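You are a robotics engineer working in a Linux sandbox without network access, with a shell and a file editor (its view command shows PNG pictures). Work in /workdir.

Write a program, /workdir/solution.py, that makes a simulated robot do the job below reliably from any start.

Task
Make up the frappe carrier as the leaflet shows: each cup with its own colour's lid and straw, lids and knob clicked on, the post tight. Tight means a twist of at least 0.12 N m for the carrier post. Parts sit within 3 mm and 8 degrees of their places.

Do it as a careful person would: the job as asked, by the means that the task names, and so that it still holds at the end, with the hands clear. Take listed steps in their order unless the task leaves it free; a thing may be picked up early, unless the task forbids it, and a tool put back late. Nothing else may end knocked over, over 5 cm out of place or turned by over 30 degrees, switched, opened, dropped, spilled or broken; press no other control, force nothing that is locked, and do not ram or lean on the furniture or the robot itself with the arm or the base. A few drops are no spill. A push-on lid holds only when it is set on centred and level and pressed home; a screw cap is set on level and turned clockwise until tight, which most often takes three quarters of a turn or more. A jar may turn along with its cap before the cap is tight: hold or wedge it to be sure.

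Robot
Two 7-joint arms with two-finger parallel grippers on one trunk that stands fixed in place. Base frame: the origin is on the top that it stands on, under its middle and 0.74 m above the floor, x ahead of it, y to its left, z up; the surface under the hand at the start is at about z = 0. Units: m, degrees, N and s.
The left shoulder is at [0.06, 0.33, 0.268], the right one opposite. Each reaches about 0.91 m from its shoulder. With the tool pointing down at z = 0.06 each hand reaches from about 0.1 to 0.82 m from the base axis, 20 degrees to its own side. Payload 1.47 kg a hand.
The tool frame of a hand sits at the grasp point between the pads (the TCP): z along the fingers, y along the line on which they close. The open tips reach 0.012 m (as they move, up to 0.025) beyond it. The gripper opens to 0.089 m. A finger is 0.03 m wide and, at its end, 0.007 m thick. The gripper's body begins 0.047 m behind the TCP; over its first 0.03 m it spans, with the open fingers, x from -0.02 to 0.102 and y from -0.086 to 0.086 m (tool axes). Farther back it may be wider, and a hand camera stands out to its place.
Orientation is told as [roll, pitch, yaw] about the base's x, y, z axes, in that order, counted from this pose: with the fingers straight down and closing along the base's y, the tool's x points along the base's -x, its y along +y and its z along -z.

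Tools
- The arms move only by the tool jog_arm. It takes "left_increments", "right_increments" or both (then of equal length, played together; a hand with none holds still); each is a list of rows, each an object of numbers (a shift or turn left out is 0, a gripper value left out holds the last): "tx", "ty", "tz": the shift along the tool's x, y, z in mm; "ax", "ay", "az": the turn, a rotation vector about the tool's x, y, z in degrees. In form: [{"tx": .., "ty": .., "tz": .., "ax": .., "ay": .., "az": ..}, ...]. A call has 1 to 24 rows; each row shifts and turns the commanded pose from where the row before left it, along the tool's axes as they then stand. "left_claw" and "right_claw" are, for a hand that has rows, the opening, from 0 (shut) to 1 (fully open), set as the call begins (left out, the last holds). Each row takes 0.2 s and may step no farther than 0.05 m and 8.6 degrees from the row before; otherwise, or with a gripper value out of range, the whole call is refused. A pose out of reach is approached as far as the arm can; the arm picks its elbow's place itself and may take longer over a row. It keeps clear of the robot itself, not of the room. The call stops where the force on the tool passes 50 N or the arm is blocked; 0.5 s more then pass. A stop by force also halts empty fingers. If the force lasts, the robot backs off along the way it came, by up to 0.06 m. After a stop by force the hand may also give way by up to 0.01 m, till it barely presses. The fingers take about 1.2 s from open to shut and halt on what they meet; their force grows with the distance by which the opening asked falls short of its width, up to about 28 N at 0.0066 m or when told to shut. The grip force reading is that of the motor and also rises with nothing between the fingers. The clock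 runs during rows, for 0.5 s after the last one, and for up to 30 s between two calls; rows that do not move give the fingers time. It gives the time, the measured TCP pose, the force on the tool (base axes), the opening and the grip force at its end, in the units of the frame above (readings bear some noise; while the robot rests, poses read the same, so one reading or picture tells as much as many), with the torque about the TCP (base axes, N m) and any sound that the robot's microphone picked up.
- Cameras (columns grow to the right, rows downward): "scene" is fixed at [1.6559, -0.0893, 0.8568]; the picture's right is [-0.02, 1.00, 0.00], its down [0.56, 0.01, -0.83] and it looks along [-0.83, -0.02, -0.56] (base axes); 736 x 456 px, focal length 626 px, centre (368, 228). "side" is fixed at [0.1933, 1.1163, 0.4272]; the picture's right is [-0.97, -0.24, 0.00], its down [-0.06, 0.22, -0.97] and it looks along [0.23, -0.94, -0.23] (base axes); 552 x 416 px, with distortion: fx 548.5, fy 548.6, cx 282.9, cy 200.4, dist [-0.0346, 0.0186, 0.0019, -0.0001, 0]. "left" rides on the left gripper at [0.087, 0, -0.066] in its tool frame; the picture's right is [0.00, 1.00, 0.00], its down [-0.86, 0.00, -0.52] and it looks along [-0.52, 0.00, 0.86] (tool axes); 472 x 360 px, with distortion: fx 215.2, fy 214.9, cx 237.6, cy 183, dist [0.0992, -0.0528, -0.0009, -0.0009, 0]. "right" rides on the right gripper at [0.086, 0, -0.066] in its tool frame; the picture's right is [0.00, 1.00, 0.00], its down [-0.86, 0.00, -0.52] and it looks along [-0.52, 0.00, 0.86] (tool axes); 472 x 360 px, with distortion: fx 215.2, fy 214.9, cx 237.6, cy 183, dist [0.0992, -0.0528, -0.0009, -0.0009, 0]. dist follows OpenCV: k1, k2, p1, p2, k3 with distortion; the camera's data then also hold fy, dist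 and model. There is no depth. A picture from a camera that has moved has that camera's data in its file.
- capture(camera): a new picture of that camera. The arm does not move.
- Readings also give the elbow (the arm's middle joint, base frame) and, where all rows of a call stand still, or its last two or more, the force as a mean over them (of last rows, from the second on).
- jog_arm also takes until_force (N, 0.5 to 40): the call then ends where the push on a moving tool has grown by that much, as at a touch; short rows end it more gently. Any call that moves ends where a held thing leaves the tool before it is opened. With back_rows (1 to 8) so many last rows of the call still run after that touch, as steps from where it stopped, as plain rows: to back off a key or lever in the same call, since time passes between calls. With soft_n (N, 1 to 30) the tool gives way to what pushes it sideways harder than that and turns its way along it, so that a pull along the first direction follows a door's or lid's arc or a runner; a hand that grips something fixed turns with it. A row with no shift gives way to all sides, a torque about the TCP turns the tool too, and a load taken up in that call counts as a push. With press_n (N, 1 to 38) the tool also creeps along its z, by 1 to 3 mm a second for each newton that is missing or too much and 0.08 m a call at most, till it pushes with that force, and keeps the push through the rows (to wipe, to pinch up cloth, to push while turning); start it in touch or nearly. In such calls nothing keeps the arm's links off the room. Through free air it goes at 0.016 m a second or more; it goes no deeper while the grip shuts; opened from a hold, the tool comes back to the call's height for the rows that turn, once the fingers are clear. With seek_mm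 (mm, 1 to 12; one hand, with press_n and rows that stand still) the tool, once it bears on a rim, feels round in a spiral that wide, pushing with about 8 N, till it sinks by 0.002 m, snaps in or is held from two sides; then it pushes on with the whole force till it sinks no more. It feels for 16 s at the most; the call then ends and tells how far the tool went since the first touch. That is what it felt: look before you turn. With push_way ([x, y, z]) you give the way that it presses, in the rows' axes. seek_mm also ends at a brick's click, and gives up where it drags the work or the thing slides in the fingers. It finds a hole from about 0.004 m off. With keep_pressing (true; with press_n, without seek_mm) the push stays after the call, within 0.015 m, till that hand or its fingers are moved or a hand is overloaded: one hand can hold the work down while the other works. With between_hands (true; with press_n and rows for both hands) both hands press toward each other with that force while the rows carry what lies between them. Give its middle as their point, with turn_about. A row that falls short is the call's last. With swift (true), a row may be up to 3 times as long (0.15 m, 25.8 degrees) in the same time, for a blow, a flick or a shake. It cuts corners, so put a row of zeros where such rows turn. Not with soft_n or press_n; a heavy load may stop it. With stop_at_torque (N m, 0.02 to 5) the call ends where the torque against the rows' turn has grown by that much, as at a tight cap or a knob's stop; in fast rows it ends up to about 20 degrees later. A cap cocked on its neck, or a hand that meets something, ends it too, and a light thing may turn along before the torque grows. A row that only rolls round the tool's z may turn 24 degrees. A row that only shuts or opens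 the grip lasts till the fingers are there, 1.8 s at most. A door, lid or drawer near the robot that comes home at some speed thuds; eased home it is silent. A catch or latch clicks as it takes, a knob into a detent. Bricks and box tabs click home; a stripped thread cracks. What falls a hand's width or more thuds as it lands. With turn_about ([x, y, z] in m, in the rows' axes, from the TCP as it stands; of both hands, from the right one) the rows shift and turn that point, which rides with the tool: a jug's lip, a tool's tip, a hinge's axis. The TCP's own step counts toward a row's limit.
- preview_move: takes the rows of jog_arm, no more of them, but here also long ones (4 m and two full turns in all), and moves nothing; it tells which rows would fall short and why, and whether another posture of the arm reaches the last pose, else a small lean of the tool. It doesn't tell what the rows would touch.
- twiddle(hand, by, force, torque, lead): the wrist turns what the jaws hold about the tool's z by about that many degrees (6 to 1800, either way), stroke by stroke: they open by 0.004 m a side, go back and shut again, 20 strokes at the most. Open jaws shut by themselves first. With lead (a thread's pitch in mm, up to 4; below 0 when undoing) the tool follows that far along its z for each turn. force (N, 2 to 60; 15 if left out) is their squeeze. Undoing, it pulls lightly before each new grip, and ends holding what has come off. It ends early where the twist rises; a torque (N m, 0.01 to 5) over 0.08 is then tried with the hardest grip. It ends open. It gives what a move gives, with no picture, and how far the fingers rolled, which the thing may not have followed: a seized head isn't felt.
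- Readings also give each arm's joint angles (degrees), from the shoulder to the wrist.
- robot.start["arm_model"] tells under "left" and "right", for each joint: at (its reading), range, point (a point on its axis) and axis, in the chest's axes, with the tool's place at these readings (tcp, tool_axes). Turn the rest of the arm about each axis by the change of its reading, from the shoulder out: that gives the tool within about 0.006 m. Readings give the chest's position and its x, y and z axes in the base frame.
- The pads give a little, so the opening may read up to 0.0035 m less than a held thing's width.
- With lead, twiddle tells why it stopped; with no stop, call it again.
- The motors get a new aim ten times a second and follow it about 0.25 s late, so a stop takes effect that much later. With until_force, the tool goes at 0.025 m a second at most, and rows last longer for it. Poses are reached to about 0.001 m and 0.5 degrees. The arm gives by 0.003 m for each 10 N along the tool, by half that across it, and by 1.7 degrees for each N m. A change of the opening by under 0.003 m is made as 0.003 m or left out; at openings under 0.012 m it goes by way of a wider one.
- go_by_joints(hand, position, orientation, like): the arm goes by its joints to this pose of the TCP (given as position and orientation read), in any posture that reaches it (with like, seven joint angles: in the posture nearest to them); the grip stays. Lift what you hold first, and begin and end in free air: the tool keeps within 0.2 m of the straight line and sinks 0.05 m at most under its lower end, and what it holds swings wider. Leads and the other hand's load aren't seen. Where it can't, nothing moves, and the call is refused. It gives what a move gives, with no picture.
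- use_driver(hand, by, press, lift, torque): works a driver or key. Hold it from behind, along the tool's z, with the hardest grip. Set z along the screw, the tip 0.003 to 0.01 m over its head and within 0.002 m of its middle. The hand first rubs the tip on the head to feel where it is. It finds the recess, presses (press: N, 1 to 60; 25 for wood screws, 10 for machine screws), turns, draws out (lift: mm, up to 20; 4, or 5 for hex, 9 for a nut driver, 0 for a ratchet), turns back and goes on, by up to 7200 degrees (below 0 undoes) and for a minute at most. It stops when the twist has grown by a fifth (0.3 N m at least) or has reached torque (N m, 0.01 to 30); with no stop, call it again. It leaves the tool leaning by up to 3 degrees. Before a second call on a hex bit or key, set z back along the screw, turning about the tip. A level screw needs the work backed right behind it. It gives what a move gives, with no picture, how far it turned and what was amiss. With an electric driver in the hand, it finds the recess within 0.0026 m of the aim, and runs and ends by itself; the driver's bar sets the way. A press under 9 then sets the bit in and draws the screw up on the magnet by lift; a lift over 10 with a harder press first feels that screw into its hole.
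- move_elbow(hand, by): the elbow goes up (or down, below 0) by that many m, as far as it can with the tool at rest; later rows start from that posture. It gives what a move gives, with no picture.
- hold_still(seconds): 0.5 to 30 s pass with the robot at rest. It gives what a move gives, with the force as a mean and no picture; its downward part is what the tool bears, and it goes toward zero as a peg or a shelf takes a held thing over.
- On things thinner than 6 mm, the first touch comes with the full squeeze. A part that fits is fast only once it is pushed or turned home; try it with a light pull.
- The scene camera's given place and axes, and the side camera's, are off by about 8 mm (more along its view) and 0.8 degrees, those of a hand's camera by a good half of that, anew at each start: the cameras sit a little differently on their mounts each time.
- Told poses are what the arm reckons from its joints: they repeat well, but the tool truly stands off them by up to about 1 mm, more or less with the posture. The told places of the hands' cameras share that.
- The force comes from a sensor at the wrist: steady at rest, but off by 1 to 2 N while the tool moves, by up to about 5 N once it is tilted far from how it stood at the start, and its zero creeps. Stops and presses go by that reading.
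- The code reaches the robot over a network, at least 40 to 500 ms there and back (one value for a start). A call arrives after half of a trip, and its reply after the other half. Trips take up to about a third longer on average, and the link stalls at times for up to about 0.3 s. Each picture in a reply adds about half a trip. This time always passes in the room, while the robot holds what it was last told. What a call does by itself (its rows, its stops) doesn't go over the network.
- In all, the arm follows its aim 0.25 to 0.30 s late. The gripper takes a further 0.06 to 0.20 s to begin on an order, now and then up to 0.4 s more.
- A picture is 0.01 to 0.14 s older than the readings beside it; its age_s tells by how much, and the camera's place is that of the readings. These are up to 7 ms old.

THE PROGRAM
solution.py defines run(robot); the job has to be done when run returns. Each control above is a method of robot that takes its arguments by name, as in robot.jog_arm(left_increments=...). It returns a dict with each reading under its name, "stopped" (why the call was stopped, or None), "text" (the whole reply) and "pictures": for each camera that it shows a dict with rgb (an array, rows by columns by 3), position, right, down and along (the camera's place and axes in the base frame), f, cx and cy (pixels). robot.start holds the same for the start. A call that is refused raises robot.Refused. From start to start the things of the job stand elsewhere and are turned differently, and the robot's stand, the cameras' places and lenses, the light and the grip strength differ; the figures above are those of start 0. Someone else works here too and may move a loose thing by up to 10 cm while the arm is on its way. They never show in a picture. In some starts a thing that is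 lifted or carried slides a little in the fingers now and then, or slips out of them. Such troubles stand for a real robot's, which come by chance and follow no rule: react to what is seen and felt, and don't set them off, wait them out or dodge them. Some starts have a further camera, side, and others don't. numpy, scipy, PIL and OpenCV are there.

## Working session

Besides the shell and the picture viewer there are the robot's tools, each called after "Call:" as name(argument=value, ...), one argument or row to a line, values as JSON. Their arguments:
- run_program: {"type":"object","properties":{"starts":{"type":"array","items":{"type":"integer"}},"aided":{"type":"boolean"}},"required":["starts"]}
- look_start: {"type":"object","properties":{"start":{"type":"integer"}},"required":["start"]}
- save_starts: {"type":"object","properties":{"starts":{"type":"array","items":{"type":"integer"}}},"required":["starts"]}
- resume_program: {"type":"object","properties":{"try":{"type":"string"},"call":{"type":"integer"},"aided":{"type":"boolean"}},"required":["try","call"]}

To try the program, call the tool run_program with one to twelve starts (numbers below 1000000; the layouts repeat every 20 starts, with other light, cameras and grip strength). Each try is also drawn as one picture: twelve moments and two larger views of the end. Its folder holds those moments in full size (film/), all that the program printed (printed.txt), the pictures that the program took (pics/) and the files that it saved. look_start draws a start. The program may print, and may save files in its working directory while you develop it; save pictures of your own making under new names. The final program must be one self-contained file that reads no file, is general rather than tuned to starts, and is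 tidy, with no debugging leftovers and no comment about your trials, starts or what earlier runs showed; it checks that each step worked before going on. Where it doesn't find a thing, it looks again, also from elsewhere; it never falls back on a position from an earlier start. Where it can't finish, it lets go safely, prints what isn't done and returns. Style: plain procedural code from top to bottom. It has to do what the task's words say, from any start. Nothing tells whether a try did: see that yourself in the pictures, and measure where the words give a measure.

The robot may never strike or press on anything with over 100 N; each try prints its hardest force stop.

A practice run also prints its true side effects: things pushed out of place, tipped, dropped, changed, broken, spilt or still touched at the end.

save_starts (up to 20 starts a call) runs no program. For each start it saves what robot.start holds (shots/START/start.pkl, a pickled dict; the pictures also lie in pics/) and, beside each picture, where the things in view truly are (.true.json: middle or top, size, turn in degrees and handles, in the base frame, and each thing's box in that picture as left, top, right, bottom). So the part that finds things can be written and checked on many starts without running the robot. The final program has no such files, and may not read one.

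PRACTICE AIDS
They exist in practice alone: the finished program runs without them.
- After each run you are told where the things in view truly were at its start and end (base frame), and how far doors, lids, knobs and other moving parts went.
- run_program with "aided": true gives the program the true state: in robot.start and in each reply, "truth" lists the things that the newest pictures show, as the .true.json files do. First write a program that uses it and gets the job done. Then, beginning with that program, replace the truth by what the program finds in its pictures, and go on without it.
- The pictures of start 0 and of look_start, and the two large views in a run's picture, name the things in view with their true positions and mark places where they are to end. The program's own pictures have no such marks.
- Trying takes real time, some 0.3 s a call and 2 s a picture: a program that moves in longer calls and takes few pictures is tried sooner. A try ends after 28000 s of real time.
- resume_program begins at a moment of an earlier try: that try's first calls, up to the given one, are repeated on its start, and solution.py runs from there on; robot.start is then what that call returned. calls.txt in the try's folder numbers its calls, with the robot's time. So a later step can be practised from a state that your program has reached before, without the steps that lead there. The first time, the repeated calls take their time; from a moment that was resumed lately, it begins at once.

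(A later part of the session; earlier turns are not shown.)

Call:
run_program(
  starts=[1,2,4,5,6,7,8,12,13,15,18,19],
  aided=true,
)

```text
start 1: the program ran to its end; ended at 33 s after 24 calls; force stops 0; side effects: none; picture: runs/006_start1/film.png
truly, at the start (base frame, m): red frappe cup middle [0.535, -0.272, 0.058], turned 3.0 degrees; red drinking straw middle [0.2, 0.09, 0.085], turned 135.0 degrees; blue frappe cup middle [0.479, -0.344, 0.058], turned -30.0 degrees; blue drinking straw middle [0.149, 0.141, 0.085], turned 135.0 degrees; yellow frappe cup middle [0.315, -0.288, 0.026], turned 130.0 degrees; yellow drinking straw middle [0.226, 0.064, 0.085], turned 135.0 degrees; green frappe cup middle [0.574, -0.376, 0.058], turned 135.0 degrees; green drinking straw middle [0.175, 0.115, 0.085], turned 135.0 degrees; milk portion pot middle [0.276, -0.127, 0.022], turned 59.0 degrees; milk portion pot middle [0.379, 0.144, 0.022], turned -10.0 degrees; milk portion pot middle [0.194, -0.063, 0.022], turned -138.0 degrees; milk portion pot middle [0.457, 0.073, 0.022], turned 113.0 degrees; coffee tin middle [0.272, 0.124, 0.042], turned 135.0 degrees; sugar tin middle [0.325, 0.064, 0.042], turned 135.0 degrees; carrier post middle [0.23, -0.039, 0.089], turned 135.0 degrees; carrying knob middle [0.26, 0.021, 0.025], turned 57.0 degrees
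truly, at the end (base frame, m): red frappe cup middle [0.535, -0.272, 0.058], turned 3.0 degrees; red drinking straw middle [0.2, 0.09, 0.085], turned 135.0 degrees; blue frappe cup middle [0.479, -0.344, 0.058], turned -30.0 degrees; blue drinking straw middle [0.149, 0.141, 0.085], turned 135.0 degrees; yellow frappe cup middle [0.315, -0.288, 0.026], turned 130.0 degrees; yellow drinking straw middle [0.226, 0.064, 0.085], turned 135.0 degrees; green frappe cup middle [0.574, -0.376, 0.058], turned 135.0 degrees; green drinking straw middle [0.175, 0.115, 0.085], turned 135.0 degrees; milk portion pot middle [0.276, -0.127, 0.022], turned 59.0 degrees; milk portion pot middle [0.379, 0.144, 0.022], turned -10.0 degrees; milk portion pot middle [0.194, -0.063, 0.022], turned -138.0 degrees; milk portion pot middle [0.457, 0.073, 0.022], turned 113.0 degrees; coffee tin middle [0.272, 0.124, 0.042], turned 135.0 degrees; sugar tin middle [0.325, 0.064, 0.042], turned 135.0 degrees; carrier post middle [0.23, -0.039, 0.089], turned 135.0 degrees; carrying knob middle [0.26, 0.021, 0.025], turned 57.0 degrees

start 2: the program ran to its end; ended at 35 s after 24 calls; force stops 0; side effects: none; picture: runs/006_start2/film.png
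truly, at the start (base frame, m): red frappe cup middle [0.508, -0.397, 0.025], turned -40.0 degrees; red drinking straw middle [0.271, 0.09, 0.085], turned 135.0 degrees; blue frappe cup middle [0.435, -0.318, 0.025], turned 131.0 degrees; blue drinking straw middle [0.22, 0.141, 0.085], turned 135.0 degrees; yellow frappe cup middle [0.67, -0.035, 0.058], turned -24.0 degrees; yellow drinking straw middle [0.296, 0.064, 0.085], turned 135.0 degrees; green frappe cup middle [0.63, -0.405, 0.058], turned -123.0 degrees; green drinking straw middle [0.245, 0.115, 0.085], turned 135.0 degrees; milk portion pot middle [0.235, -0.008, 0.022], turned -28.0 degrees; milk portion pot middle [0.57, 0.069, 0.022], turned -148.0 degrees; milk portion pot middle [0.269, 0.186, 0.022], turned -67.0 degrees; milk portion pot middle [0.393, 0.238, 0.022], turned 42.0 degrees; coffee tin middle [0.343, 0.124, 0.042], turned 135.0 degrees; sugar tin middle [0.383, 0.05, 0.042], turned 41.0 degrees; carrier post middle [0.301, -0.039, 0.089], turned 135.0 degrees; carrying knob middle [0.322, 0.028, 0.025], turned 126.0 degrees
truly, at the end (base frame, m): red frappe cup middle [0.508, -0.397, 0.025], turned -40.0 degrees; red drinking straw middle [0.271, 0.09, 0.085], turned 135.0 degrees; blue frappe cup middle [0.435, -0.318, 0.025], turned 131.0 degrees; blue drinking straw middle [0.22, 0.141, 0.085], turned 135.0 degrees; yellow frappe cup middle [0.67, -0.035, 0.058], turned -24.0 degrees; yellow drinking straw middle [0.296, 0.064, 0.085], turned 135.0 degrees; green frappe cup middle [0.63, -0.405, 0.058], turned -123.0 degrees; green drinking straw middle [0.245, 0.115, 0.085], turned 135.0 degrees; milk portion pot middle [0.235, -0.008, 0.022], turned -28.0 degrees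; milk portion pot middle [0.57, 0.069, 0.022], turned -148.0 degrees; milk portion pot middle [0.269, 0.186, 0.022], turned -67.0 degrees; milk portion pot middle [0.393, 0.238, 0.022], turned 42.0 degrees; coffee tin middle [0.343, 0.124, 0.042], turned 135.0 degrees; sugar tin middle [0.383, 0.05, 0.042], turned 41.0 degrees; carrier post middle [0.301, -0.039, 0.089], turned 135.0 degrees; carrying knob middle [0.322, 0.028, 0.025], turned 126.0 degrees

start 4: the program ran to its end; ended at 34 s after 24 calls; force stops 0; side effects: none; picture: runs/006_start4/film.png
truly, at the start (base frame, m): red frappe cup middle [0.61, -0.281, 0.058], turned 135.0 degrees; red drinking straw middle [0.235, 0.054, 0.085], turned 135.0 degrees; blue frappe cup middle [0.465, -0.406, 0.033], turned -61.0 degrees; blue drinking straw middle [0.185, 0.105, 0.085], turned 135.0 degrees; yellow frappe cup middle [0.644, -0.067, 0.058], turned 68.0 degrees; yellow drinking straw middle [0.261, 0.029, 0.085], turned 135.0 degrees; green frappe cup middle [0.624, -0.411, 0.058], turned -134.0 degrees; green drinking straw middle [0.21, 0.08, 0.085], turned 135.0 degrees; milk portion pot middle [0.47, 0.091, 0.022], turned 161.0 degrees; milk portion pot middle [0.377, 0.125, 0.022], turned 175.0 degrees; milk portion pot middle [0.138, 0.029, 0.022], turned -45.0 degrees; milk portion pot middle [0.238, 0.112, 0.022], turned 77.0 degrees; coffee tin middle [0.325, 0.069, 0.042], turned -152.0 degrees; sugar tin middle [0.307, -0.023, 0.042], turned -128.0 degrees; carrier post middle [0.265, -0.074, 0.089], turned 135.0 degrees; carrying knob middle [0.219, -0.028, 0.025], turned 135.0 degrees
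truly, at the end (base frame, m): red frappe cup middle [0.61, -0.281, 0.058], turned 135.0 degrees; red drinking straw middle [0.235, 0.054, 0.085], turned 135.0 degrees; blue frappe cup middle [0.465, -0.406, 0.033], turned -61.0 degrees; blue drinking straw middle [0.185, 0.105, 0.085], turned 135.0 degrees; yellow frappe cup middle [0.644, -0.067, 0.058], turned 68.0 degrees; yellow drinking straw middle [0.261, 0.029, 0.085], turned 135.0 degrees; green frappe cup middle [0.624, -0.411, 0.058], turned -134.0 degrees; green drinking straw middle [0.21, 0.08, 0.085], turned 135.0 degrees; milk portion pot middle [0.47, 0.091, 0.022], turned 161.0 degrees; milk portion pot middle [0.377, 0.125, 0.022], turned 175.0 degrees; milk portion pot middle [0.138, 0.029, 0.022], turned -45.0 degrees; milk portion pot middle [0.238, 0.112, 0.022], turned 77.0 degrees; coffee tin middle [0.325, 0.069, 0.042], turned -152.0 degrees; sugar tin middle [0.307, -0.023, 0.042], turned -128.0 degrees; carrier post middle [0.265, -0.074, 0.089], turned 135.0 degrees; carrying knob middle [0.219, -0.028, 0.025], turned 135.0 degrees

start 5: the program ran to its end; ended at 41 s after 24 calls; force stops 0; side effects: none; picture: runs/006_start5/film.png
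truly, at the start (base frame, m): red frappe cup middle [0.58, -0.335, 0.058], turned -125.0 degrees; red drinking straw middle [0.235, 0.054, 0.085], turned 135.0 degrees; blue frappe cup middle [0.642, -0.119, 0.058], turned -70.0 degrees; blue drinking straw middle [0.185, 0.105, 0.085], turned 135.0 degrees; yellow frappe cup middle [0.669, -0.368, 0.058], turned -170.0 degrees; yellow drinking straw middle [0.261, 0.029, 0.085], turned 135.0 degrees; green frappe cup middle [0.595, -0.438, 0.058], turned 69.0 degrees; green drinking straw middle [0.21, 0.08, 0.085], turned 135.0 degrees; milk portion pot middle [0.08, 0.141, 0.015], turned 42.0 degrees; milk portion pot middle [0.344, 0.154, 0.022], turned 121.0 degrees; milk portion pot middle [0.228, 0.156, 0.022], turned -88.0 degrees; milk portion pot middle [0.486, 0.091, 0.022], turned 137.0 degrees; coffee tin middle [0.308, 0.088, 0.042], turned 135.0 degrees; sugar tin middle [0.381, 0.042, 0.042], turned -150.0 degrees; carrier post middle [0.265, -0.074, 0.089], turned 135.0 degrees; carrying knob middle [0.199, -0.007, 0.025], turned 68.0 degrees
truly, at the end (base frame, m): red frappe cup middle [0.58, -0.335, 0.058], turned -125.0 degrees; red drinking straw middle [0.235, 0.054, 0.085], turned 135.0 degrees; blue frappe cup middle [0.642, -0.119, 0.058], turned -70.0 degrees; blue drinking straw middle [0.185, 0.105, 0.085], turned 135.0 degrees; yellow frappe cup middle [0.669, -0.368, 0.058], turned -170.0 degrees; yellow drinking straw middle [0.261, 0.029, 0.085], turned 135.0 degrees; green frappe cup middle [0.595, -0.438, 0.058], turned 69.0 degrees; green drinking straw middle [0.21, 0.08, 0.085], turned 135.0 degrees; milk portion pot middle [0.08, 0.141, 0.015], turned 42.0 degrees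; milk portion pot middle [0.344, 0.154, 0.022], turned 121.0 degrees; milk portion pot middle [0.228, 0.156, 0.022], turned -88.0 degrees; milk portion pot middle [0.486, 0.091, 0.022], turned 137.0 degrees; coffee tin middle [0.308, 0.088, 0.042], turned 135.0 degrees; sugar tin middle [0.381, 0.042, 0.042], turned -150.0 degrees; carrier post middle [0.265, -0.074, 0.089], turned 135.0 degrees; carrying knob middle [0.199, -0.007, 0.025], turned 68.0 degrees

start 6: the program ran to its end; ended at 35 s after 24 calls; force stops 0; side effects: none; picture: runs/006_start6/film.png
truly, at the start (base frame, m): red frappe cup middle [0.645, -0.246, 0.058], turned 135.0 degrees; red drinking straw middle [0.271, 0.09, 0.085], turned 135.0 degrees; blue frappe cup middle [0.482, -0.276, 0.058], turned 48.0 degrees; blue drinking straw middle [0.22, 0.141, 0.085], turned 135.0 degrees; yellow frappe cup middle [0.71, -0.291, 0.058], turned 153.0 degrees; yellow drinking straw middle [0.296, 0.064, 0.085], turned 135.0 degrees; green frappe cup middle [0.629, -0.394, 0.058], turned -179.0 degrees; green drinking straw middle [0.245, 0.115, 0.085], turned 135.0 degrees; milk portion pot middle [0.53, 0.065, 0.022], turned 64.0 degrees; milk portion pot middle [0.443, 0.114, 0.022], turned 44.0 degrees; milk portion pot middle [0.409, 0.26, 0.018], turned 163.0 degrees; milk portion pot middle [0.223, 0.05, 0.022], turned 9.0 degrees; coffee tin middle [0.33, 0.021, 0.042], turned -15.0 degrees; sugar tin middle [0.367, 0.088, 0.042], turned -160.0 degrees; carrier post middle [0.301, -0.039, 0.089], turned 135.0 degrees; carrying knob middle [0.421, 0.059, 0.025], turned -56.0 degrees
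truly, at the end (base frame, m): red frappe cup middle [0.645, -0.246, 0.058], turned 135.0 degrees; red drinking straw middle [0.271, 0.09, 0.085], turned 135.0 degrees; blue frappe cup middle [0.482, -0.276, 0.058], turned 48.0 degrees; blue drinking straw middle [0.22, 0.141, 0.085], turned 135.0 degrees; yellow frappe cup middle [0.71, -0.291, 0.058], turned 153.0 degrees; yellow drinking straw middle [0.296, 0.064, 0.085], turned 135.0 degrees; green frappe cup middle [0.629, -0.394, 0.058], turned -179.0 degrees; green drinking straw middle [0.245, 0.115, 0.085], turned 135.0 degrees; milk portion pot middle [0.53, 0.065, 0.022], turned 64.0 degrees; milk portion pot middle [0.443, 0.114, 0.022], turned 44.0 degrees; milk portion pot middle [0.409, 0.26, 0.018], turned 163.0 degrees; milk portion pot middle [0.223, 0.05, 0.022], turned 9.0 degrees; coffee tin middle [0.33, 0.021, 0.042], turned -15.0 degrees; sugar tin middle [0.367, 0.088, 0.042], turned -160.0 degrees; carrier post middle [0.301, -0.039, 0.089], turned 135.0 degrees; carrying knob middle [0.421, 0.059, 0.025], turned -56.0 degrees

start 7: the program ran to its end; ended at 38 s after 24 calls; force stops 0; side effects: none; picture: runs/006_start7/film.png
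truly, at the start (base frame, m): red frappe cup middle [0.645, -0.246, 0.058], turned 135.0 degrees; red drinking straw middle [0.271, 0.09, 0.085], turned 135.0 degrees; blue frappe cup middle [0.467, -0.265, 0.058], turned 29.0 degrees; blue drinking straw middle [0.22, 0.141, 0.085], turned 135.0 degrees; yellow frappe cup middle [0.534, -0.317, 0.058], turned -36.0 degrees; yellow drinking straw middle [0.296, 0.064, 0.085], turned 135.0 degrees; green frappe cup middle [0.712, -0.293, 0.058], turned -51.0 degrees; green drinking straw middle [0.245, 0.115, 0.085], turned 135.0 degrees; milk portion pot middle [0.248, -0.09, 0.015], turned -44.0 degrees; milk portion pot middle [0.346, 0.211, 0.022], turned -79.0 degrees; milk portion pot middle [0.56, 0.061, 0.022], turned -46.0 degrees; milk portion pot middle [0.257, 0.191, 0.022], turned -118.0 degrees; coffee tin middle [0.336, 0.096, 0.042], turned -113.0 degrees; sugar tin middle [0.317, 0.009, 0.042], turned -150.0 degrees; carrier post middle [0.301, -0.039, 0.089], turned 135.0 degrees; carrying knob middle [0.245, -0.002, 0.025], turned -135.0 degrees
truly, at the end (base frame, m): red frappe cup middle [0.645, -0.246, 0.058], turned 135.0 degrees; red drinking straw middle [0.271, 0.09, 0.085], turned 135.0 degrees; blue frappe cup middle [0.467, -0.265, 0.058], turned 29.0 degrees; blue drinking straw middle [0.22, 0.141, 0.085], turned 135.0 degrees; yellow frappe cup middle [0.534, -0.317, 0.058], turned -36.0 degrees; yellow drinking straw middle [0.296, 0.064, 0.085], turned 135.0 degrees; green frappe cup middle [0.712, -0.293, 0.058], turned -51.0 degrees; green drinking straw middle [0.245, 0.115, 0.085], turned 135.0 degrees; milk portion pot middle [0.248, -0.09, 0.015], turned -44.0 degrees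; milk portion pot middle [0.346, 0.211, 0.022], turned -79.0 degrees; milk portion pot middle [0.56, 0.061, 0.022], turned -46.0 degrees; milk portion pot middle [0.257, 0.191, 0.022], turned -118.0 degrees; coffee tin middle [0.336, 0.096, 0.042], turned -113.0 degrees; sugar tin middle [0.317, 0.009, 0.042], turned -150.0 degrees; carrier post middle [0.301, -0.039, 0.089], turned 135.0 degrees; carrying knob middle [0.245, -0.002, 0.025], turned -135.0 degrees

start 8: the program ran to its end; ended at 33 s after 24 calls; force stops 0; side effects: none; picture: runs/006_start8/film.png
truly, at the start (base frame, m): red frappe cup middle [0.65, -0.34, 0.058], turned 154.0 degrees; red drinking straw middle [0.235, 0.054, 0.085], turned 135.0 degrees; blue frappe cup middle [0.501, -0.364, 0.058], turned 94.0 degrees; blue drinking straw middle [0.185, 0.105, 0.085], turned 135.0 degrees; yellow frappe cup middle [0.38, -0.34, 0.026], turned 141.0 degrees; yellow drinking straw middle [0.261, 0.029, 0.085], turned 135.0 degrees; green frappe cup middle [0.61, -0.411, 0.058], turned 135.0 degrees; green drinking straw middle [0.21, 0.08, 0.085], turned 135.0 degrees; milk portion pot middle [0.577, -0.006, 0.022], turned -63.0 degrees; milk portion pot middle [0.146, 0.029, 0.022], turned -32.0 degrees; milk portion pot middle [0.42, 0.078, 0.022], turned 153.0 degrees; milk portion pot middle [0.317, 0.161, 0.022], turned 74.0 degrees; coffee tin middle [0.308, 0.088, 0.042], turned 135.0 degrees; sugar tin middle [0.333, 0.023, 0.042], turned 0.0 degrees; carrier post middle [0.265, -0.074, 0.089], turned 135.0 degrees; carrying knob middle [0.209, 0.004, 0.025], turned -40.0 degrees
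truly, at the end (base frame, m): red frappe cup middle [0.65, -0.34, 0.058], turned 154.0 degrees; red drinking straw middle [0.235, 0.054, 0.085], turned 135.0 degrees; blue frappe cup middle [0.501, -0.364, 0.058], turned 94.0 degrees; blue drinking straw middle [0.185, 0.105, 0.085], turned 135.0 degrees; yellow frappe cup middle [0.38, -0.34, 0.026], turned 141.0 degrees; yellow drinking straw middle [0.261, 0.029, 0.085], turned 135.0 degrees; green frappe cup middle [0.61, -0.411, 0.058], turned 135.0 degrees; green drinking straw middle [0.21, 0.08, 0.085], turned 135.0 degrees; milk portion pot middle [0.577, -0.006, 0.022], turned -63.0 degrees; milk portion pot middle [0.146, 0.029, 0.022], turned -32.0 degrees; milk portion pot middle [0.42, 0.078, 0.022], turned 153.0 degrees; milk portion pot middle [0.317, 0.161, 0.022], turned 74.0 degrees; coffee tin middle [0.308, 0.088, 0.042], turned 135.0 degrees; sugar tin middle [0.333, 0.023, 0.042], turned 0.0 degrees; carrier post middle [0.265, -0.074, 0.089], turned 135.0 degrees; carrying knob middle [0.209, 0.004, 0.025], turned -40.0 degrees

start 12: the program ran to its end; ended at 46 s after 24 calls; force stops 0; side effects: none; picture: runs/006_start12/film.png
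truly, at the start (base frame, m): red frappe cup middle [0.668, -0.08, 0.058], turned 64.0 degrees; red drinking straw middle [0.271, 0.09, 0.085], turned 135.0 degrees; blue frappe cup middle [0.617, -0.268, 0.058], turned -52.0 degrees; blue drinking straw middle [0.22, 0.141, 0.085], turned 135.0 degrees; yellow frappe cup middle [0.692, -0.183, 0.058], turned 62.0 degrees; yellow drinking straw middle [0.296, 0.064, 0.085], turned 135.0 degrees; green frappe cup middle [0.554, -0.458, 0.026], turned -38.0 degrees; green drinking straw middle [0.245, 0.115, 0.085], turned 135.0 degrees; milk portion pot middle [0.531, 0.086, 0.022], turned -26.0 degrees; milk portion pot middle [0.441, 0.187, 0.022], turned 88.0 degrees; milk portion pot middle [0.176, 0.091, 0.022], turned -55.0 degrees; milk portion pot middle [0.339, 0.188, 0.022], turned 43.0 degrees; coffee tin middle [0.349, 0.115, 0.042], turned 172.0 degrees; sugar tin middle [0.271, 0.029, 0.042], turned -66.0 degrees; carrier post middle [0.301, -0.039, 0.089], turned 135.0 degrees; carrying knob middle [0.343, -0.015, 0.025], turned -144.0 degrees
truly, at the end (base frame, m): red frappe cup middle [0.668, -0.08, 0.058], turned 64.0 degrees; red drinking straw middle [0.271, 0.09, 0.085], turned 135.0 degrees; blue frappe cup middle [0.617, -0.268, 0.058], turned -52.0 degrees; blue drinking straw middle [0.22, 0.141, 0.085], turned 135.0 degrees; yellow frappe cup middle [0.692, -0.183, 0.058], turned 62.0 degrees; yellow drinking straw middle [0.296, 0.064, 0.085], turned 135.0 degrees; green frappe cup middle [0.554, -0.458, 0.026], turned -38.0 degrees; green drinking straw middle [0.245, 0.115, 0.085], turned 135.0 degrees; milk portion pot middle [0.531, 0.086, 0.022], turned -26.0 degrees; milk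 portion pot middle [0.441, 0.187, 0.022], turned 88.0 degrees; milk portion pot middle [0.176, 0.091, 0.022], turned -55.0 degrees; milk portion pot middle [0.339, 0.188, 0.022], turned 43.0 degrees; coffee tin middle [0.349, 0.115, 0.042], turned 172.0 degrees; sugar tin middle [0.271, 0.029, 0.042], turned -66.0 degrees; carrier post middle [0.301, -0.039, 0.089], turned 135.0 degrees; carrying knob middle [0.343, -0.015, 0.025], turned -144.0 degrees

start 13: the program ran to its end; ended at 40 s after 24 calls; force stops 0; side effects: none; picture: runs/006_start13/film.png
truly, at the start (base frame, m): red frappe cup middle [0.645, -0.246, 0.058], turned 135.0 degrees; red drinking straw middle [0.271, 0.09, 0.085], turned 135.0 degrees; blue frappe cup middle [0.474, -0.348, 0.047], turned -68.0 degrees; blue drinking straw middle [0.22, 0.141, 0.085], turned 135.0 degrees; yellow frappe cup middle [0.71, -0.311, 0.058], turned 135.0 degrees; yellow drinking straw middle [0.296, 0.064, 0.085], turned 135.0 degrees; green frappe cup middle [0.566, -0.436, 0.05], turned 126.0 degrees; green drinking straw middle [0.245, 0.115, 0.085], turned 135.0 degrees; milk portion pot middle [0.529, 0.092, 0.022], turned -179.0 degrees; milk portion pot middle [0.296, 0.134, 0.022], turned -116.0 degrees; milk portion pot middle [0.35, 0.321, 0.018], turned -63.0 degrees; milk portion pot middle [0.246, 0.168, 0.022], turned 125.0 degrees; coffee tin middle [0.246, 0.0, 0.042], turned 4.0 degrees; sugar tin middle [0.437, 0.093, 0.042], turned -114.0 degrees; carrier post middle [0.301, -0.039, 0.089], turned 135.0 degrees; carrying knob middle [0.343, 0.018, 0.025], turned -129.0 degrees
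truly, at the end (base frame, m): red frappe cup middle [0.645, -0.246, 0.058], turned 135.0 degrees; red drinking straw middle [0.271, 0.09, 0.085], turned 135.0 degrees; blue frappe cup middle [0.474, -0.348, 0.047], turned -68.0 degrees; blue drinking straw middle [0.22, 0.141, 0.085], turned 135.0 degrees; yellow frappe cup middle [0.71, -0.311, 0.058], turned 135.0 degrees; yellow drinking straw middle [0.296, 0.064, 0.085], turned 135.0 degrees; green frappe cup middle [0.566, -0.436, 0.05], turned 126.0 degrees; green drinking straw middle [0.245, 0.115, 0.085], turned 135.0 degrees; milk portion pot middle [0.529, 0.092, 0.022], turned -179.0 degrees; milk portion pot middle [0.296, 0.134, 0.022], turned -116.0 degrees; milk portion pot middle [0.35, 0.321, 0.018], turned -63.0 degrees; milk portion pot middle [0.246, 0.168, 0.022], turned 125.0 degrees; coffee tin middle [0.246, 0.0, 0.042], turned 4.0 degrees; sugar tin middle [0.437, 0.093, 0.042], turned -114.0 degrees; carrier post middle [0.301, -0.039, 0.089], turned 135.0 degrees; carrying knob middle [0.343, 0.018, 0.025], turned -129.0 degrees

start 15: the program ran to its end; ended at 33 s after 24 calls; force stops 0; side effects: none; picture: runs/006_start15/film.png
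truly, at the start (base frame, m): red frappe cup middle [0.701, -0.173, 0.058], turned 155.0 degrees; red drinking straw middle [0.271, 0.09, 0.085], turned 135.0 degrees; blue frappe cup middle [0.471, -0.344, 0.025], turned 137.0 degrees; blue drinking straw middle [0.22, 0.141, 0.085], turned 135.0 degrees; yellow frappe cup middle [0.697, -0.294, 0.058], turned 133.0 degrees; yellow drinking straw middle [0.296, 0.064, 0.085], turned 135.0 degrees; green frappe cup middle [0.605, -0.378, 0.058], turned -94.0 degrees; green drinking straw middle [0.245, 0.115, 0.085], turned 135.0 degrees; milk portion pot middle [0.508, 0.16, 0.018], turned 61.0 degrees; milk portion pot middle [0.453, 0.125, 0.022], turned 105.0 degrees; milk portion pot middle [0.209, 0.086, 0.022], turned -168.0 degrees; milk portion pot middle [0.359, 0.31, 0.018], turned 14.0 degrees; coffee tin middle [0.343, 0.124, 0.042], turned 135.0 degrees; sugar tin middle [0.323, 0.029, 0.042], turned -35.0 degrees; carrier post middle [0.301, -0.039, 0.089], turned 135.0 degrees; carrying knob middle [0.394, 0.09, 0.025], turned 58.0 degrees
truly, at the end (base frame, m): red frappe cup middle [0.701, -0.173, 0.058], turned 155.0 degrees; red drinking straw middle [0.271, 0.09, 0.085], turned 135.0 degrees; blue frappe cup middle [0.471, -0.344, 0.025], turned 137.0 degrees; blue drinking straw middle [0.22, 0.141, 0.085], turned 135.0 degrees; yellow frappe cup middle [0.697, -0.294, 0.058], turned 133.0 degrees; yellow drinking straw middle [0.296, 0.064, 0.085], turned 135.0 degrees; green frappe cup middle [0.605, -0.378, 0.058], turned -94.0 degrees; green drinking straw middle [0.245, 0.115, 0.085], turned 135.0 degrees; milk portion pot middle [0.508, 0.16, 0.018], turned 61.0 degrees; milk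 portion pot middle [0.453, 0.125, 0.022], turned 105.0 degrees; milk portion pot middle [0.209, 0.086, 0.022], turned -168.0 degrees; milk portion pot middle [0.359, 0.31, 0.018], turned 14.0 degrees; coffee tin middle [0.343, 0.124, 0.042], turned 135.0 degrees; sugar tin middle [0.323, 0.029, 0.042], turned -35.0 degrees; carrier post middle [0.301, -0.039, 0.089], turned 135.0 degrees; carrying knob middle [0.394, 0.09, 0.025], turned 58.0 degrees

start 18: the program ran to its end; ended at 34 s after 24 calls; force stops 0; side effects: none; picture: runs/006_start18/film.png
truly, at the start (base frame, m): red frappe cup middle [0.595, -0.206, 0.058], turned -50.0 degrees; red drinking straw middle [0.2, 0.09, 0.085], turned 135.0 degrees; blue frappe cup middle [0.438, -0.374, 0.038], turned 150.0 degrees; blue drinking straw middle [0.149, 0.141, 0.085], turned 135.0 degrees; yellow frappe cup middle [0.595, -0.329, 0.058], turned 136.0 degrees; yellow drinking straw middle [0.226, 0.064, 0.085], turned 135.0 degrees; green frappe cup middle [0.531, -0.39, 0.058], turned -11.0 degrees; green drinking straw middle [0.175, 0.115, 0.085], turned 135.0 degrees; milk portion pot middle [0.385, 0.147, 0.022], turned -51.0 degrees; milk portion pot middle [0.22, -0.087, 0.022], turned 48.0 degrees; milk portion pot middle [0.32, 0.25, 0.022], turned -176.0 degrees; milk portion pot middle [0.199, 0.175, 0.022], turned -126.0 degrees; coffee tin middle [0.31, 0.125, 0.042], turned -176.0 degrees; sugar tin middle [0.173, 0.028, 0.042], turned 88.0 degrees; carrier post middle [0.23, -0.039, 0.089], turned 135.0 degrees; carrying knob middle [0.268, 0.045, 0.025], turned -124.0 degrees
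truly, at the end (base frame, m): red frappe cup middle [0.595, -0.206, 0.058], turned -50.0 degrees; red drinking straw middle [0.2, 0.09, 0.085], turned 135.0 degrees; blue frappe cup middle [0.438, -0.374, 0.038], turned 150.0 degrees; blue drinking straw middle [0.149, 0.141, 0.085], turned 135.0 degrees; yellow frappe cup middle [0.595, -0.329, 0.058], turned 136.0 degrees; yellow drinking straw middle [0.226, 0.064, 0.085], turned 135.0 degrees; green frappe cup middle [0.531, -0.39, 0.058], turned -11.0 degrees; green drinking straw middle [0.175, 0.115, 0.085], turned 135.0 degrees; milk portion pot middle [0.385, 0.147, 0.022], turned -51.0 degrees; milk portion pot middle [0.22, -0.087, 0.022], turned 48.0 degrees; milk portion pot middle [0.32, 0.25, 0.022], turned -176.0 degrees; milk portion pot middle [0.199, 0.175, 0.022], turned -126.0 degrees; coffee tin middle [0.31, 0.125, 0.042], turned -176.0 degrees; sugar tin middle [0.173, 0.028, 0.042], turned 88.0 degrees; carrier post middle [0.23, -0.039, 0.089], turned 135.0 degrees; carrying knob middle [0.268, 0.045, 0.025], turned -124.0 degrees

start 19: the program ran to its end; ended at 34 s after 24 calls; force stops 0; side effects: none; picture: runs/006_start19/film.png
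truly, at the start (base frame, m): red frappe cup middle [0.57, -0.269, 0.058], turned -141.0 degrees; red drinking straw middle [0.2, 0.09, 0.085], turned 135.0 degrees; blue frappe cup middle [0.446, -0.39, 0.052], turned 84.0 degrees; blue drinking straw middle [0.149, 0.141, 0.085], turned 135.0 degrees; yellow frappe cup middle [0.665, -0.3, 0.058], turned 119.0 degrees; yellow drinking straw middle [0.226, 0.064, 0.085], turned 135.0 degrees; green frappe cup middle [0.574, -0.376, 0.058], turned 135.0 degrees; green drinking straw middle [0.175, 0.115, 0.085], turned 135.0 degrees; milk portion pot middle [0.37, 0.187, 0.022], turned -152.0 degrees; milk portion pot middle [0.276, 0.166, 0.022], turned 137.0 degrees; milk portion pot middle [0.157, 0.066, 0.022], turned -99.0 degrees; milk portion pot middle [0.195, 0.192, 0.022], turned 84.0 degrees; coffee tin middle [0.309, 0.06, 0.042], turned 111.0 degrees; sugar tin middle [0.267, -0.001, 0.042], turned -90.0 degrees; carrier post middle [0.23, -0.039, 0.089], turned 135.0 degrees; carrying knob middle [0.184, 0.007, 0.025], turned 135.0 degrees
truly, at the end (base frame, m): red frappe cup middle [0.57, -0.269, 0.058], turned -141.0 degrees; red drinking straw middle [0.2, 0.09, 0.085], turned 135.0 degrees; blue frappe cup middle [0.446, -0.39, 0.052], turned 84.0 degrees; blue drinking straw middle [0.149, 0.141, 0.085], turned 135.0 degrees; yellow frappe cup middle [0.665, -0.3, 0.058], turned 119.0 degrees; yellow drinking straw middle [0.226, 0.064, 0.085], turned 135.0 degrees; green frappe cup middle [0.574, -0.376, 0.058], turned 135.0 degrees; green drinking straw middle [0.175, 0.115, 0.085], turned 135.0 degrees; milk portion pot middle [0.37, 0.187, 0.022], turned -152.0 degrees; milk portion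 pot middle [0.276, 0.166, 0.022], turned 137.0 degrees; milk portion pot middle [0.157, 0.066, 0.022], turned -99.0 degrees; milk portion pot middle [0.195, 0.192, 0.022], turned 84.0 degrees; coffee tin middle [0.309, 0.06, 0.042], turned 111.0 degrees; sugar tin middle [0.267, -0.001, 0.042], turned -90.0 degrees; carrier post middle [0.23, -0.039, 0.089], turned 135.0 degrees; carrying knob middle [0.184, 0.007, 0.025], turned 135.0 degrees
```

```bash
cd /workdir && ls && cat tools.py base0.py
```

```text
base0.py
geo.py
geo2.py
pics
runs
shots
solution.py
start0
t1.py
tmp
tools.py
import cv2, numpy as np, pickle, json, glob
def sheet(ims, path, cols=3, scale=1.0, labels=None):
    ims=[cv2.resize(i,None,fx=scale,fy=scale,interpolation=cv2.INTER_CUBIC) if scale!=1 else i.copy() for i in ims]
    H=max(i.shape[0] for i in ims);W=max(i.shape[1] for i in ims)
    ims=[cv2.copyMakeBorder(i,0,H-i.shape[0],0,W-i.shape[1],0) for i in ims]
    for k,i in enumerate(ims):
        cv2.putText(i,str(labels[k] if labels is not None else k),(4,16),0,0.55,(0,255,255),1)
    while len(ims)%cols: ims.append(np.zeros_like(ims[0]))
    cv2.imwrite(path,np.vstack([np.hstack(ims[i:i+cols]) for i in range(0,len(ims),cols)]))
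def bgr(p): return np.ascontiguousarray(p['rgb'][:,:,::-1])
def truth(s):
    seen={}
    for f in sorted(glob.glob(f'/workdir/shots/{s}/pics/*.true.json')):
        for t in json.load(open(f))['things']:
            seen[(t['name'],tuple(t['centre']))]=t
    return list(seen.values())
def start(s): return pickle.load(open(f'/workdir/shots/{s}/start.pkl','rb'))
def proj(p, X):
    X=np.asarray(X,float); d=X-p['position']
    x=d@p['right']; y=d@p['down']; z=d@p['along']
    x=x/z;y=y/z
    if 'dist' in p:
        k1,k2,p1,p2,k3=p['dist']; r2=x*x+y*y; g=1+k1*r2+k2*r2*r2+k3*r2**3
        x,y=x*g+2*p1*x*y+p2*(r2+2*x*x), y*g+p1*(r2+2*y*y)+2*p2*x*y
    return np.stack([p['f']*x+p['cx'],p.get('fy',p['f'])*y+p['cy']],-1)
def ray(p,uv):
    uv=np.asarray(uv,float).reshape(-1,1,2)
    K=np.array([[p['f'],0,p['cx']],[0,p.get('fy',p['f']),p['cy']],[0,0,1]])
    n=cv2.undistortPoints(uv,K,np.array(p.get('dist',np.zeros(5)),float)).reshape(-1,2)
    return n[:,:1]*p['right']+n[:,1:]*p['down']+p['along']
def hit(p,uv,z):
    d=ray(p,uv); return p['position']+d*((z-p['position'][2])/d[:,2:])
def ortho(p,z,x0,x1,y0,y1,res):
    xs=np.arange(x0,x1,res); ys=np.arange(y0,y1,res)
    X=np.stack(list(np.meshgrid(xs,ys,indexing='ij'))+[np.full((len(xs),len(ys)),z)],-1)
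    uv=proj(p,X).astype(np.float32)
    return cv2.remap(bgr(p),uv[...,0],uv[...,1],cv2.INTER_CUBIC)
import time, pickle, os, sys
import numpy as np, cv2
from scipy.spatial.transform import Rotation as Rot
R0 = np.diag([-1.0, 1.0, -1.0])
S = {}
def rpy(r, p, y):
    return Rot.from_euler('xyz', [r, p, y], degrees=True).as_matrix() @ R0
def pose(h):
    r = S['last']
    return np.array(r[h + '_position'], float), rpy(*r[h + '_orientation'])
def rows_to(p0, Ra, p1, Rb, step=0.045, turn=8.0):
    rv = Rot.from_matrix(Ra.T @ Rb).as_rotvec(degrees=True)
    n = max(1, int(np.ceil(max(np.linalg.norm(p1 - p0) / step, np.linalg.norm(rv) / turn))))
    out = []
    for i in range(n):
        Ri = Ra @ Rot.from_rotvec(rv * i / n, degrees=True).as_matrix()
        t = Ri.T @ (p1 - p0) / n * 1000
        out.append(dict(zip(['tx', 'ty', 'tz', 'ax', 'ay', 'az'], map(float, list(t) + list(rv / n)))))
    return out
def move(h, p, R, claw=None, step=0.045, **kw):
    p0, Ra = pose(h)
    rows = rows_to(p0, Ra, np.array(p, float), R, step)
    while rows:
        a = {h + '_increments': rows[:24]}
        if claw is not None: a[h + '_claw'] = claw
        t = time.time()
        r = S['robot'].jog_arm(**a, **kw)
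        S['last'] = r
        rows = rows[24:]
        print('move', h, np.round(p, 4), r[h + '_position'], r[h + '_orientation'], r['stopped'], r['clock'], list(r['pictures']), round(time.time() - t, 1), r[h+'_joint angles'], r[h+'_contact_force'])
    return r
def snap(h):
    t = time.time()
    r = S['robot'].capture(camera=h)
    S.setdefault('log', []).append((h, r))
    print('snap', h, len(S['log'])-1, round(time.time() - t, 1), r.get('clock'))
    return r

def chain(h, q):
    m = S['robot'].start['arm_model'][h]
    q = np.atleast_2d(q); n = len(q)
    R = np.tile(np.eye(3), (n, 1, 1)); t = np.tile(np.array(S['robot'].start['chest position'], float), (n, 1))
    pts, axs = [], []
    for i in range(7):
        a = np.array(m['axis'][i], float); a /= np.linalg.norm(a); c = np.array(m['point'][i])
        pts.append(R @ c + t); axs.append(R @ a)
        Ri = Rot.from_rotvec(np.radians(q[:, i:i + 1] - m['at'][i]) * a).as_matrix()
        t = t + np.einsum('nij,nj->ni', R, c - Ri @ c); R = R @ Ri
    return R @ np.array(m['tcp']) + t, R @ np.array(m['tool_axes']).T, np.stack(pts, 1), np.stack(axs, 1)
def ik(h, p, R, q3=0.0):
    p = np.atleast_2d(p); R = np.reshape(R, (-1, 3, 3)); n = len(p)
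    m = S['robot'].start['arm_model'][h]
    lo, hi = np.array(m['range']).T
    head = np.degrees(np.arctan2(p[:, 1] - m['point'][0][1], p[:, 0] - m['point'][0][0]))
    q = np.tile([0, 0, q3, 90, 0, 90, 0.0], (n, 1)); q[:, 0] = head * m['axis'][0][2]
    p1, R1, _, ax = chain(h, q)
    x = np.einsum('nji,nj->ni', R1, R[:, :, 0])
    q[:, 6] = np.degrees(np.arctan2(x[:, 1], x[:, 0])) * np.sign(np.sum(ax[:, 6] * R1[:, :, 2], 1))
    free = [0, 1, 3, 4, 5, 6]
    for it in range(40):
        p1, R1, pts, ax = chain(h, q)
        e = np.hstack([p - p1, 0.3 * Rot.from_matrix(R @ R1.transpose(0, 2, 1)).as_rotvec()])
        J = np.concatenate([np.cross(ax, p1[:, None] - pts), 0.3 * ax], 2)[:, free]
        d = np.linalg.solve(J @ J.transpose(0, 2, 1) + 1e-4 * np.eye(6), J @ e[:, :, None])[:, :, 0]
        q[:, free] += np.degrees(d * np.minimum(1, 0.4 / np.maximum(np.abs(d).max(1, keepdims=True), 1e-9)))
        q[:, 6] = (q[:, 6] + 180) % 360 - 180
        q[:, :6] = np.clip(q[:, :6], lo[:6], hi[:6])
    return q, np.linalg.norm(e, axis=1)
def euler(R): return [float(v) for v in Rot.from_matrix(R @ R0).as_euler('xyz', degrees=True)]
def goj(h, p, R, q3=0.0):
    q, e = ik(h, p, R, q3)
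    t = time.time()
    try:
        r = S['robot'].go_by_joints(hand=h, position=[float(v) for v in p], orientation=euler(R), like=[float(v) for v in q[0]])
    except S['robot'].Refused as ex:
        print('refused', h, p, euler(R), np.round(q[0]), e, ex); return None
    S['last'] = r
    print('goj', h, np.round(p, 4), np.round(euler(R), 1), r[h + '_position'], r[h + '_orientation'], r['stopped'], r['clock'], round(time.time() - t, 1), np.round(q[0]), np.round(e, 4), r[h+'_joint angles'], r[h+'_contact_force'])
    return r
```

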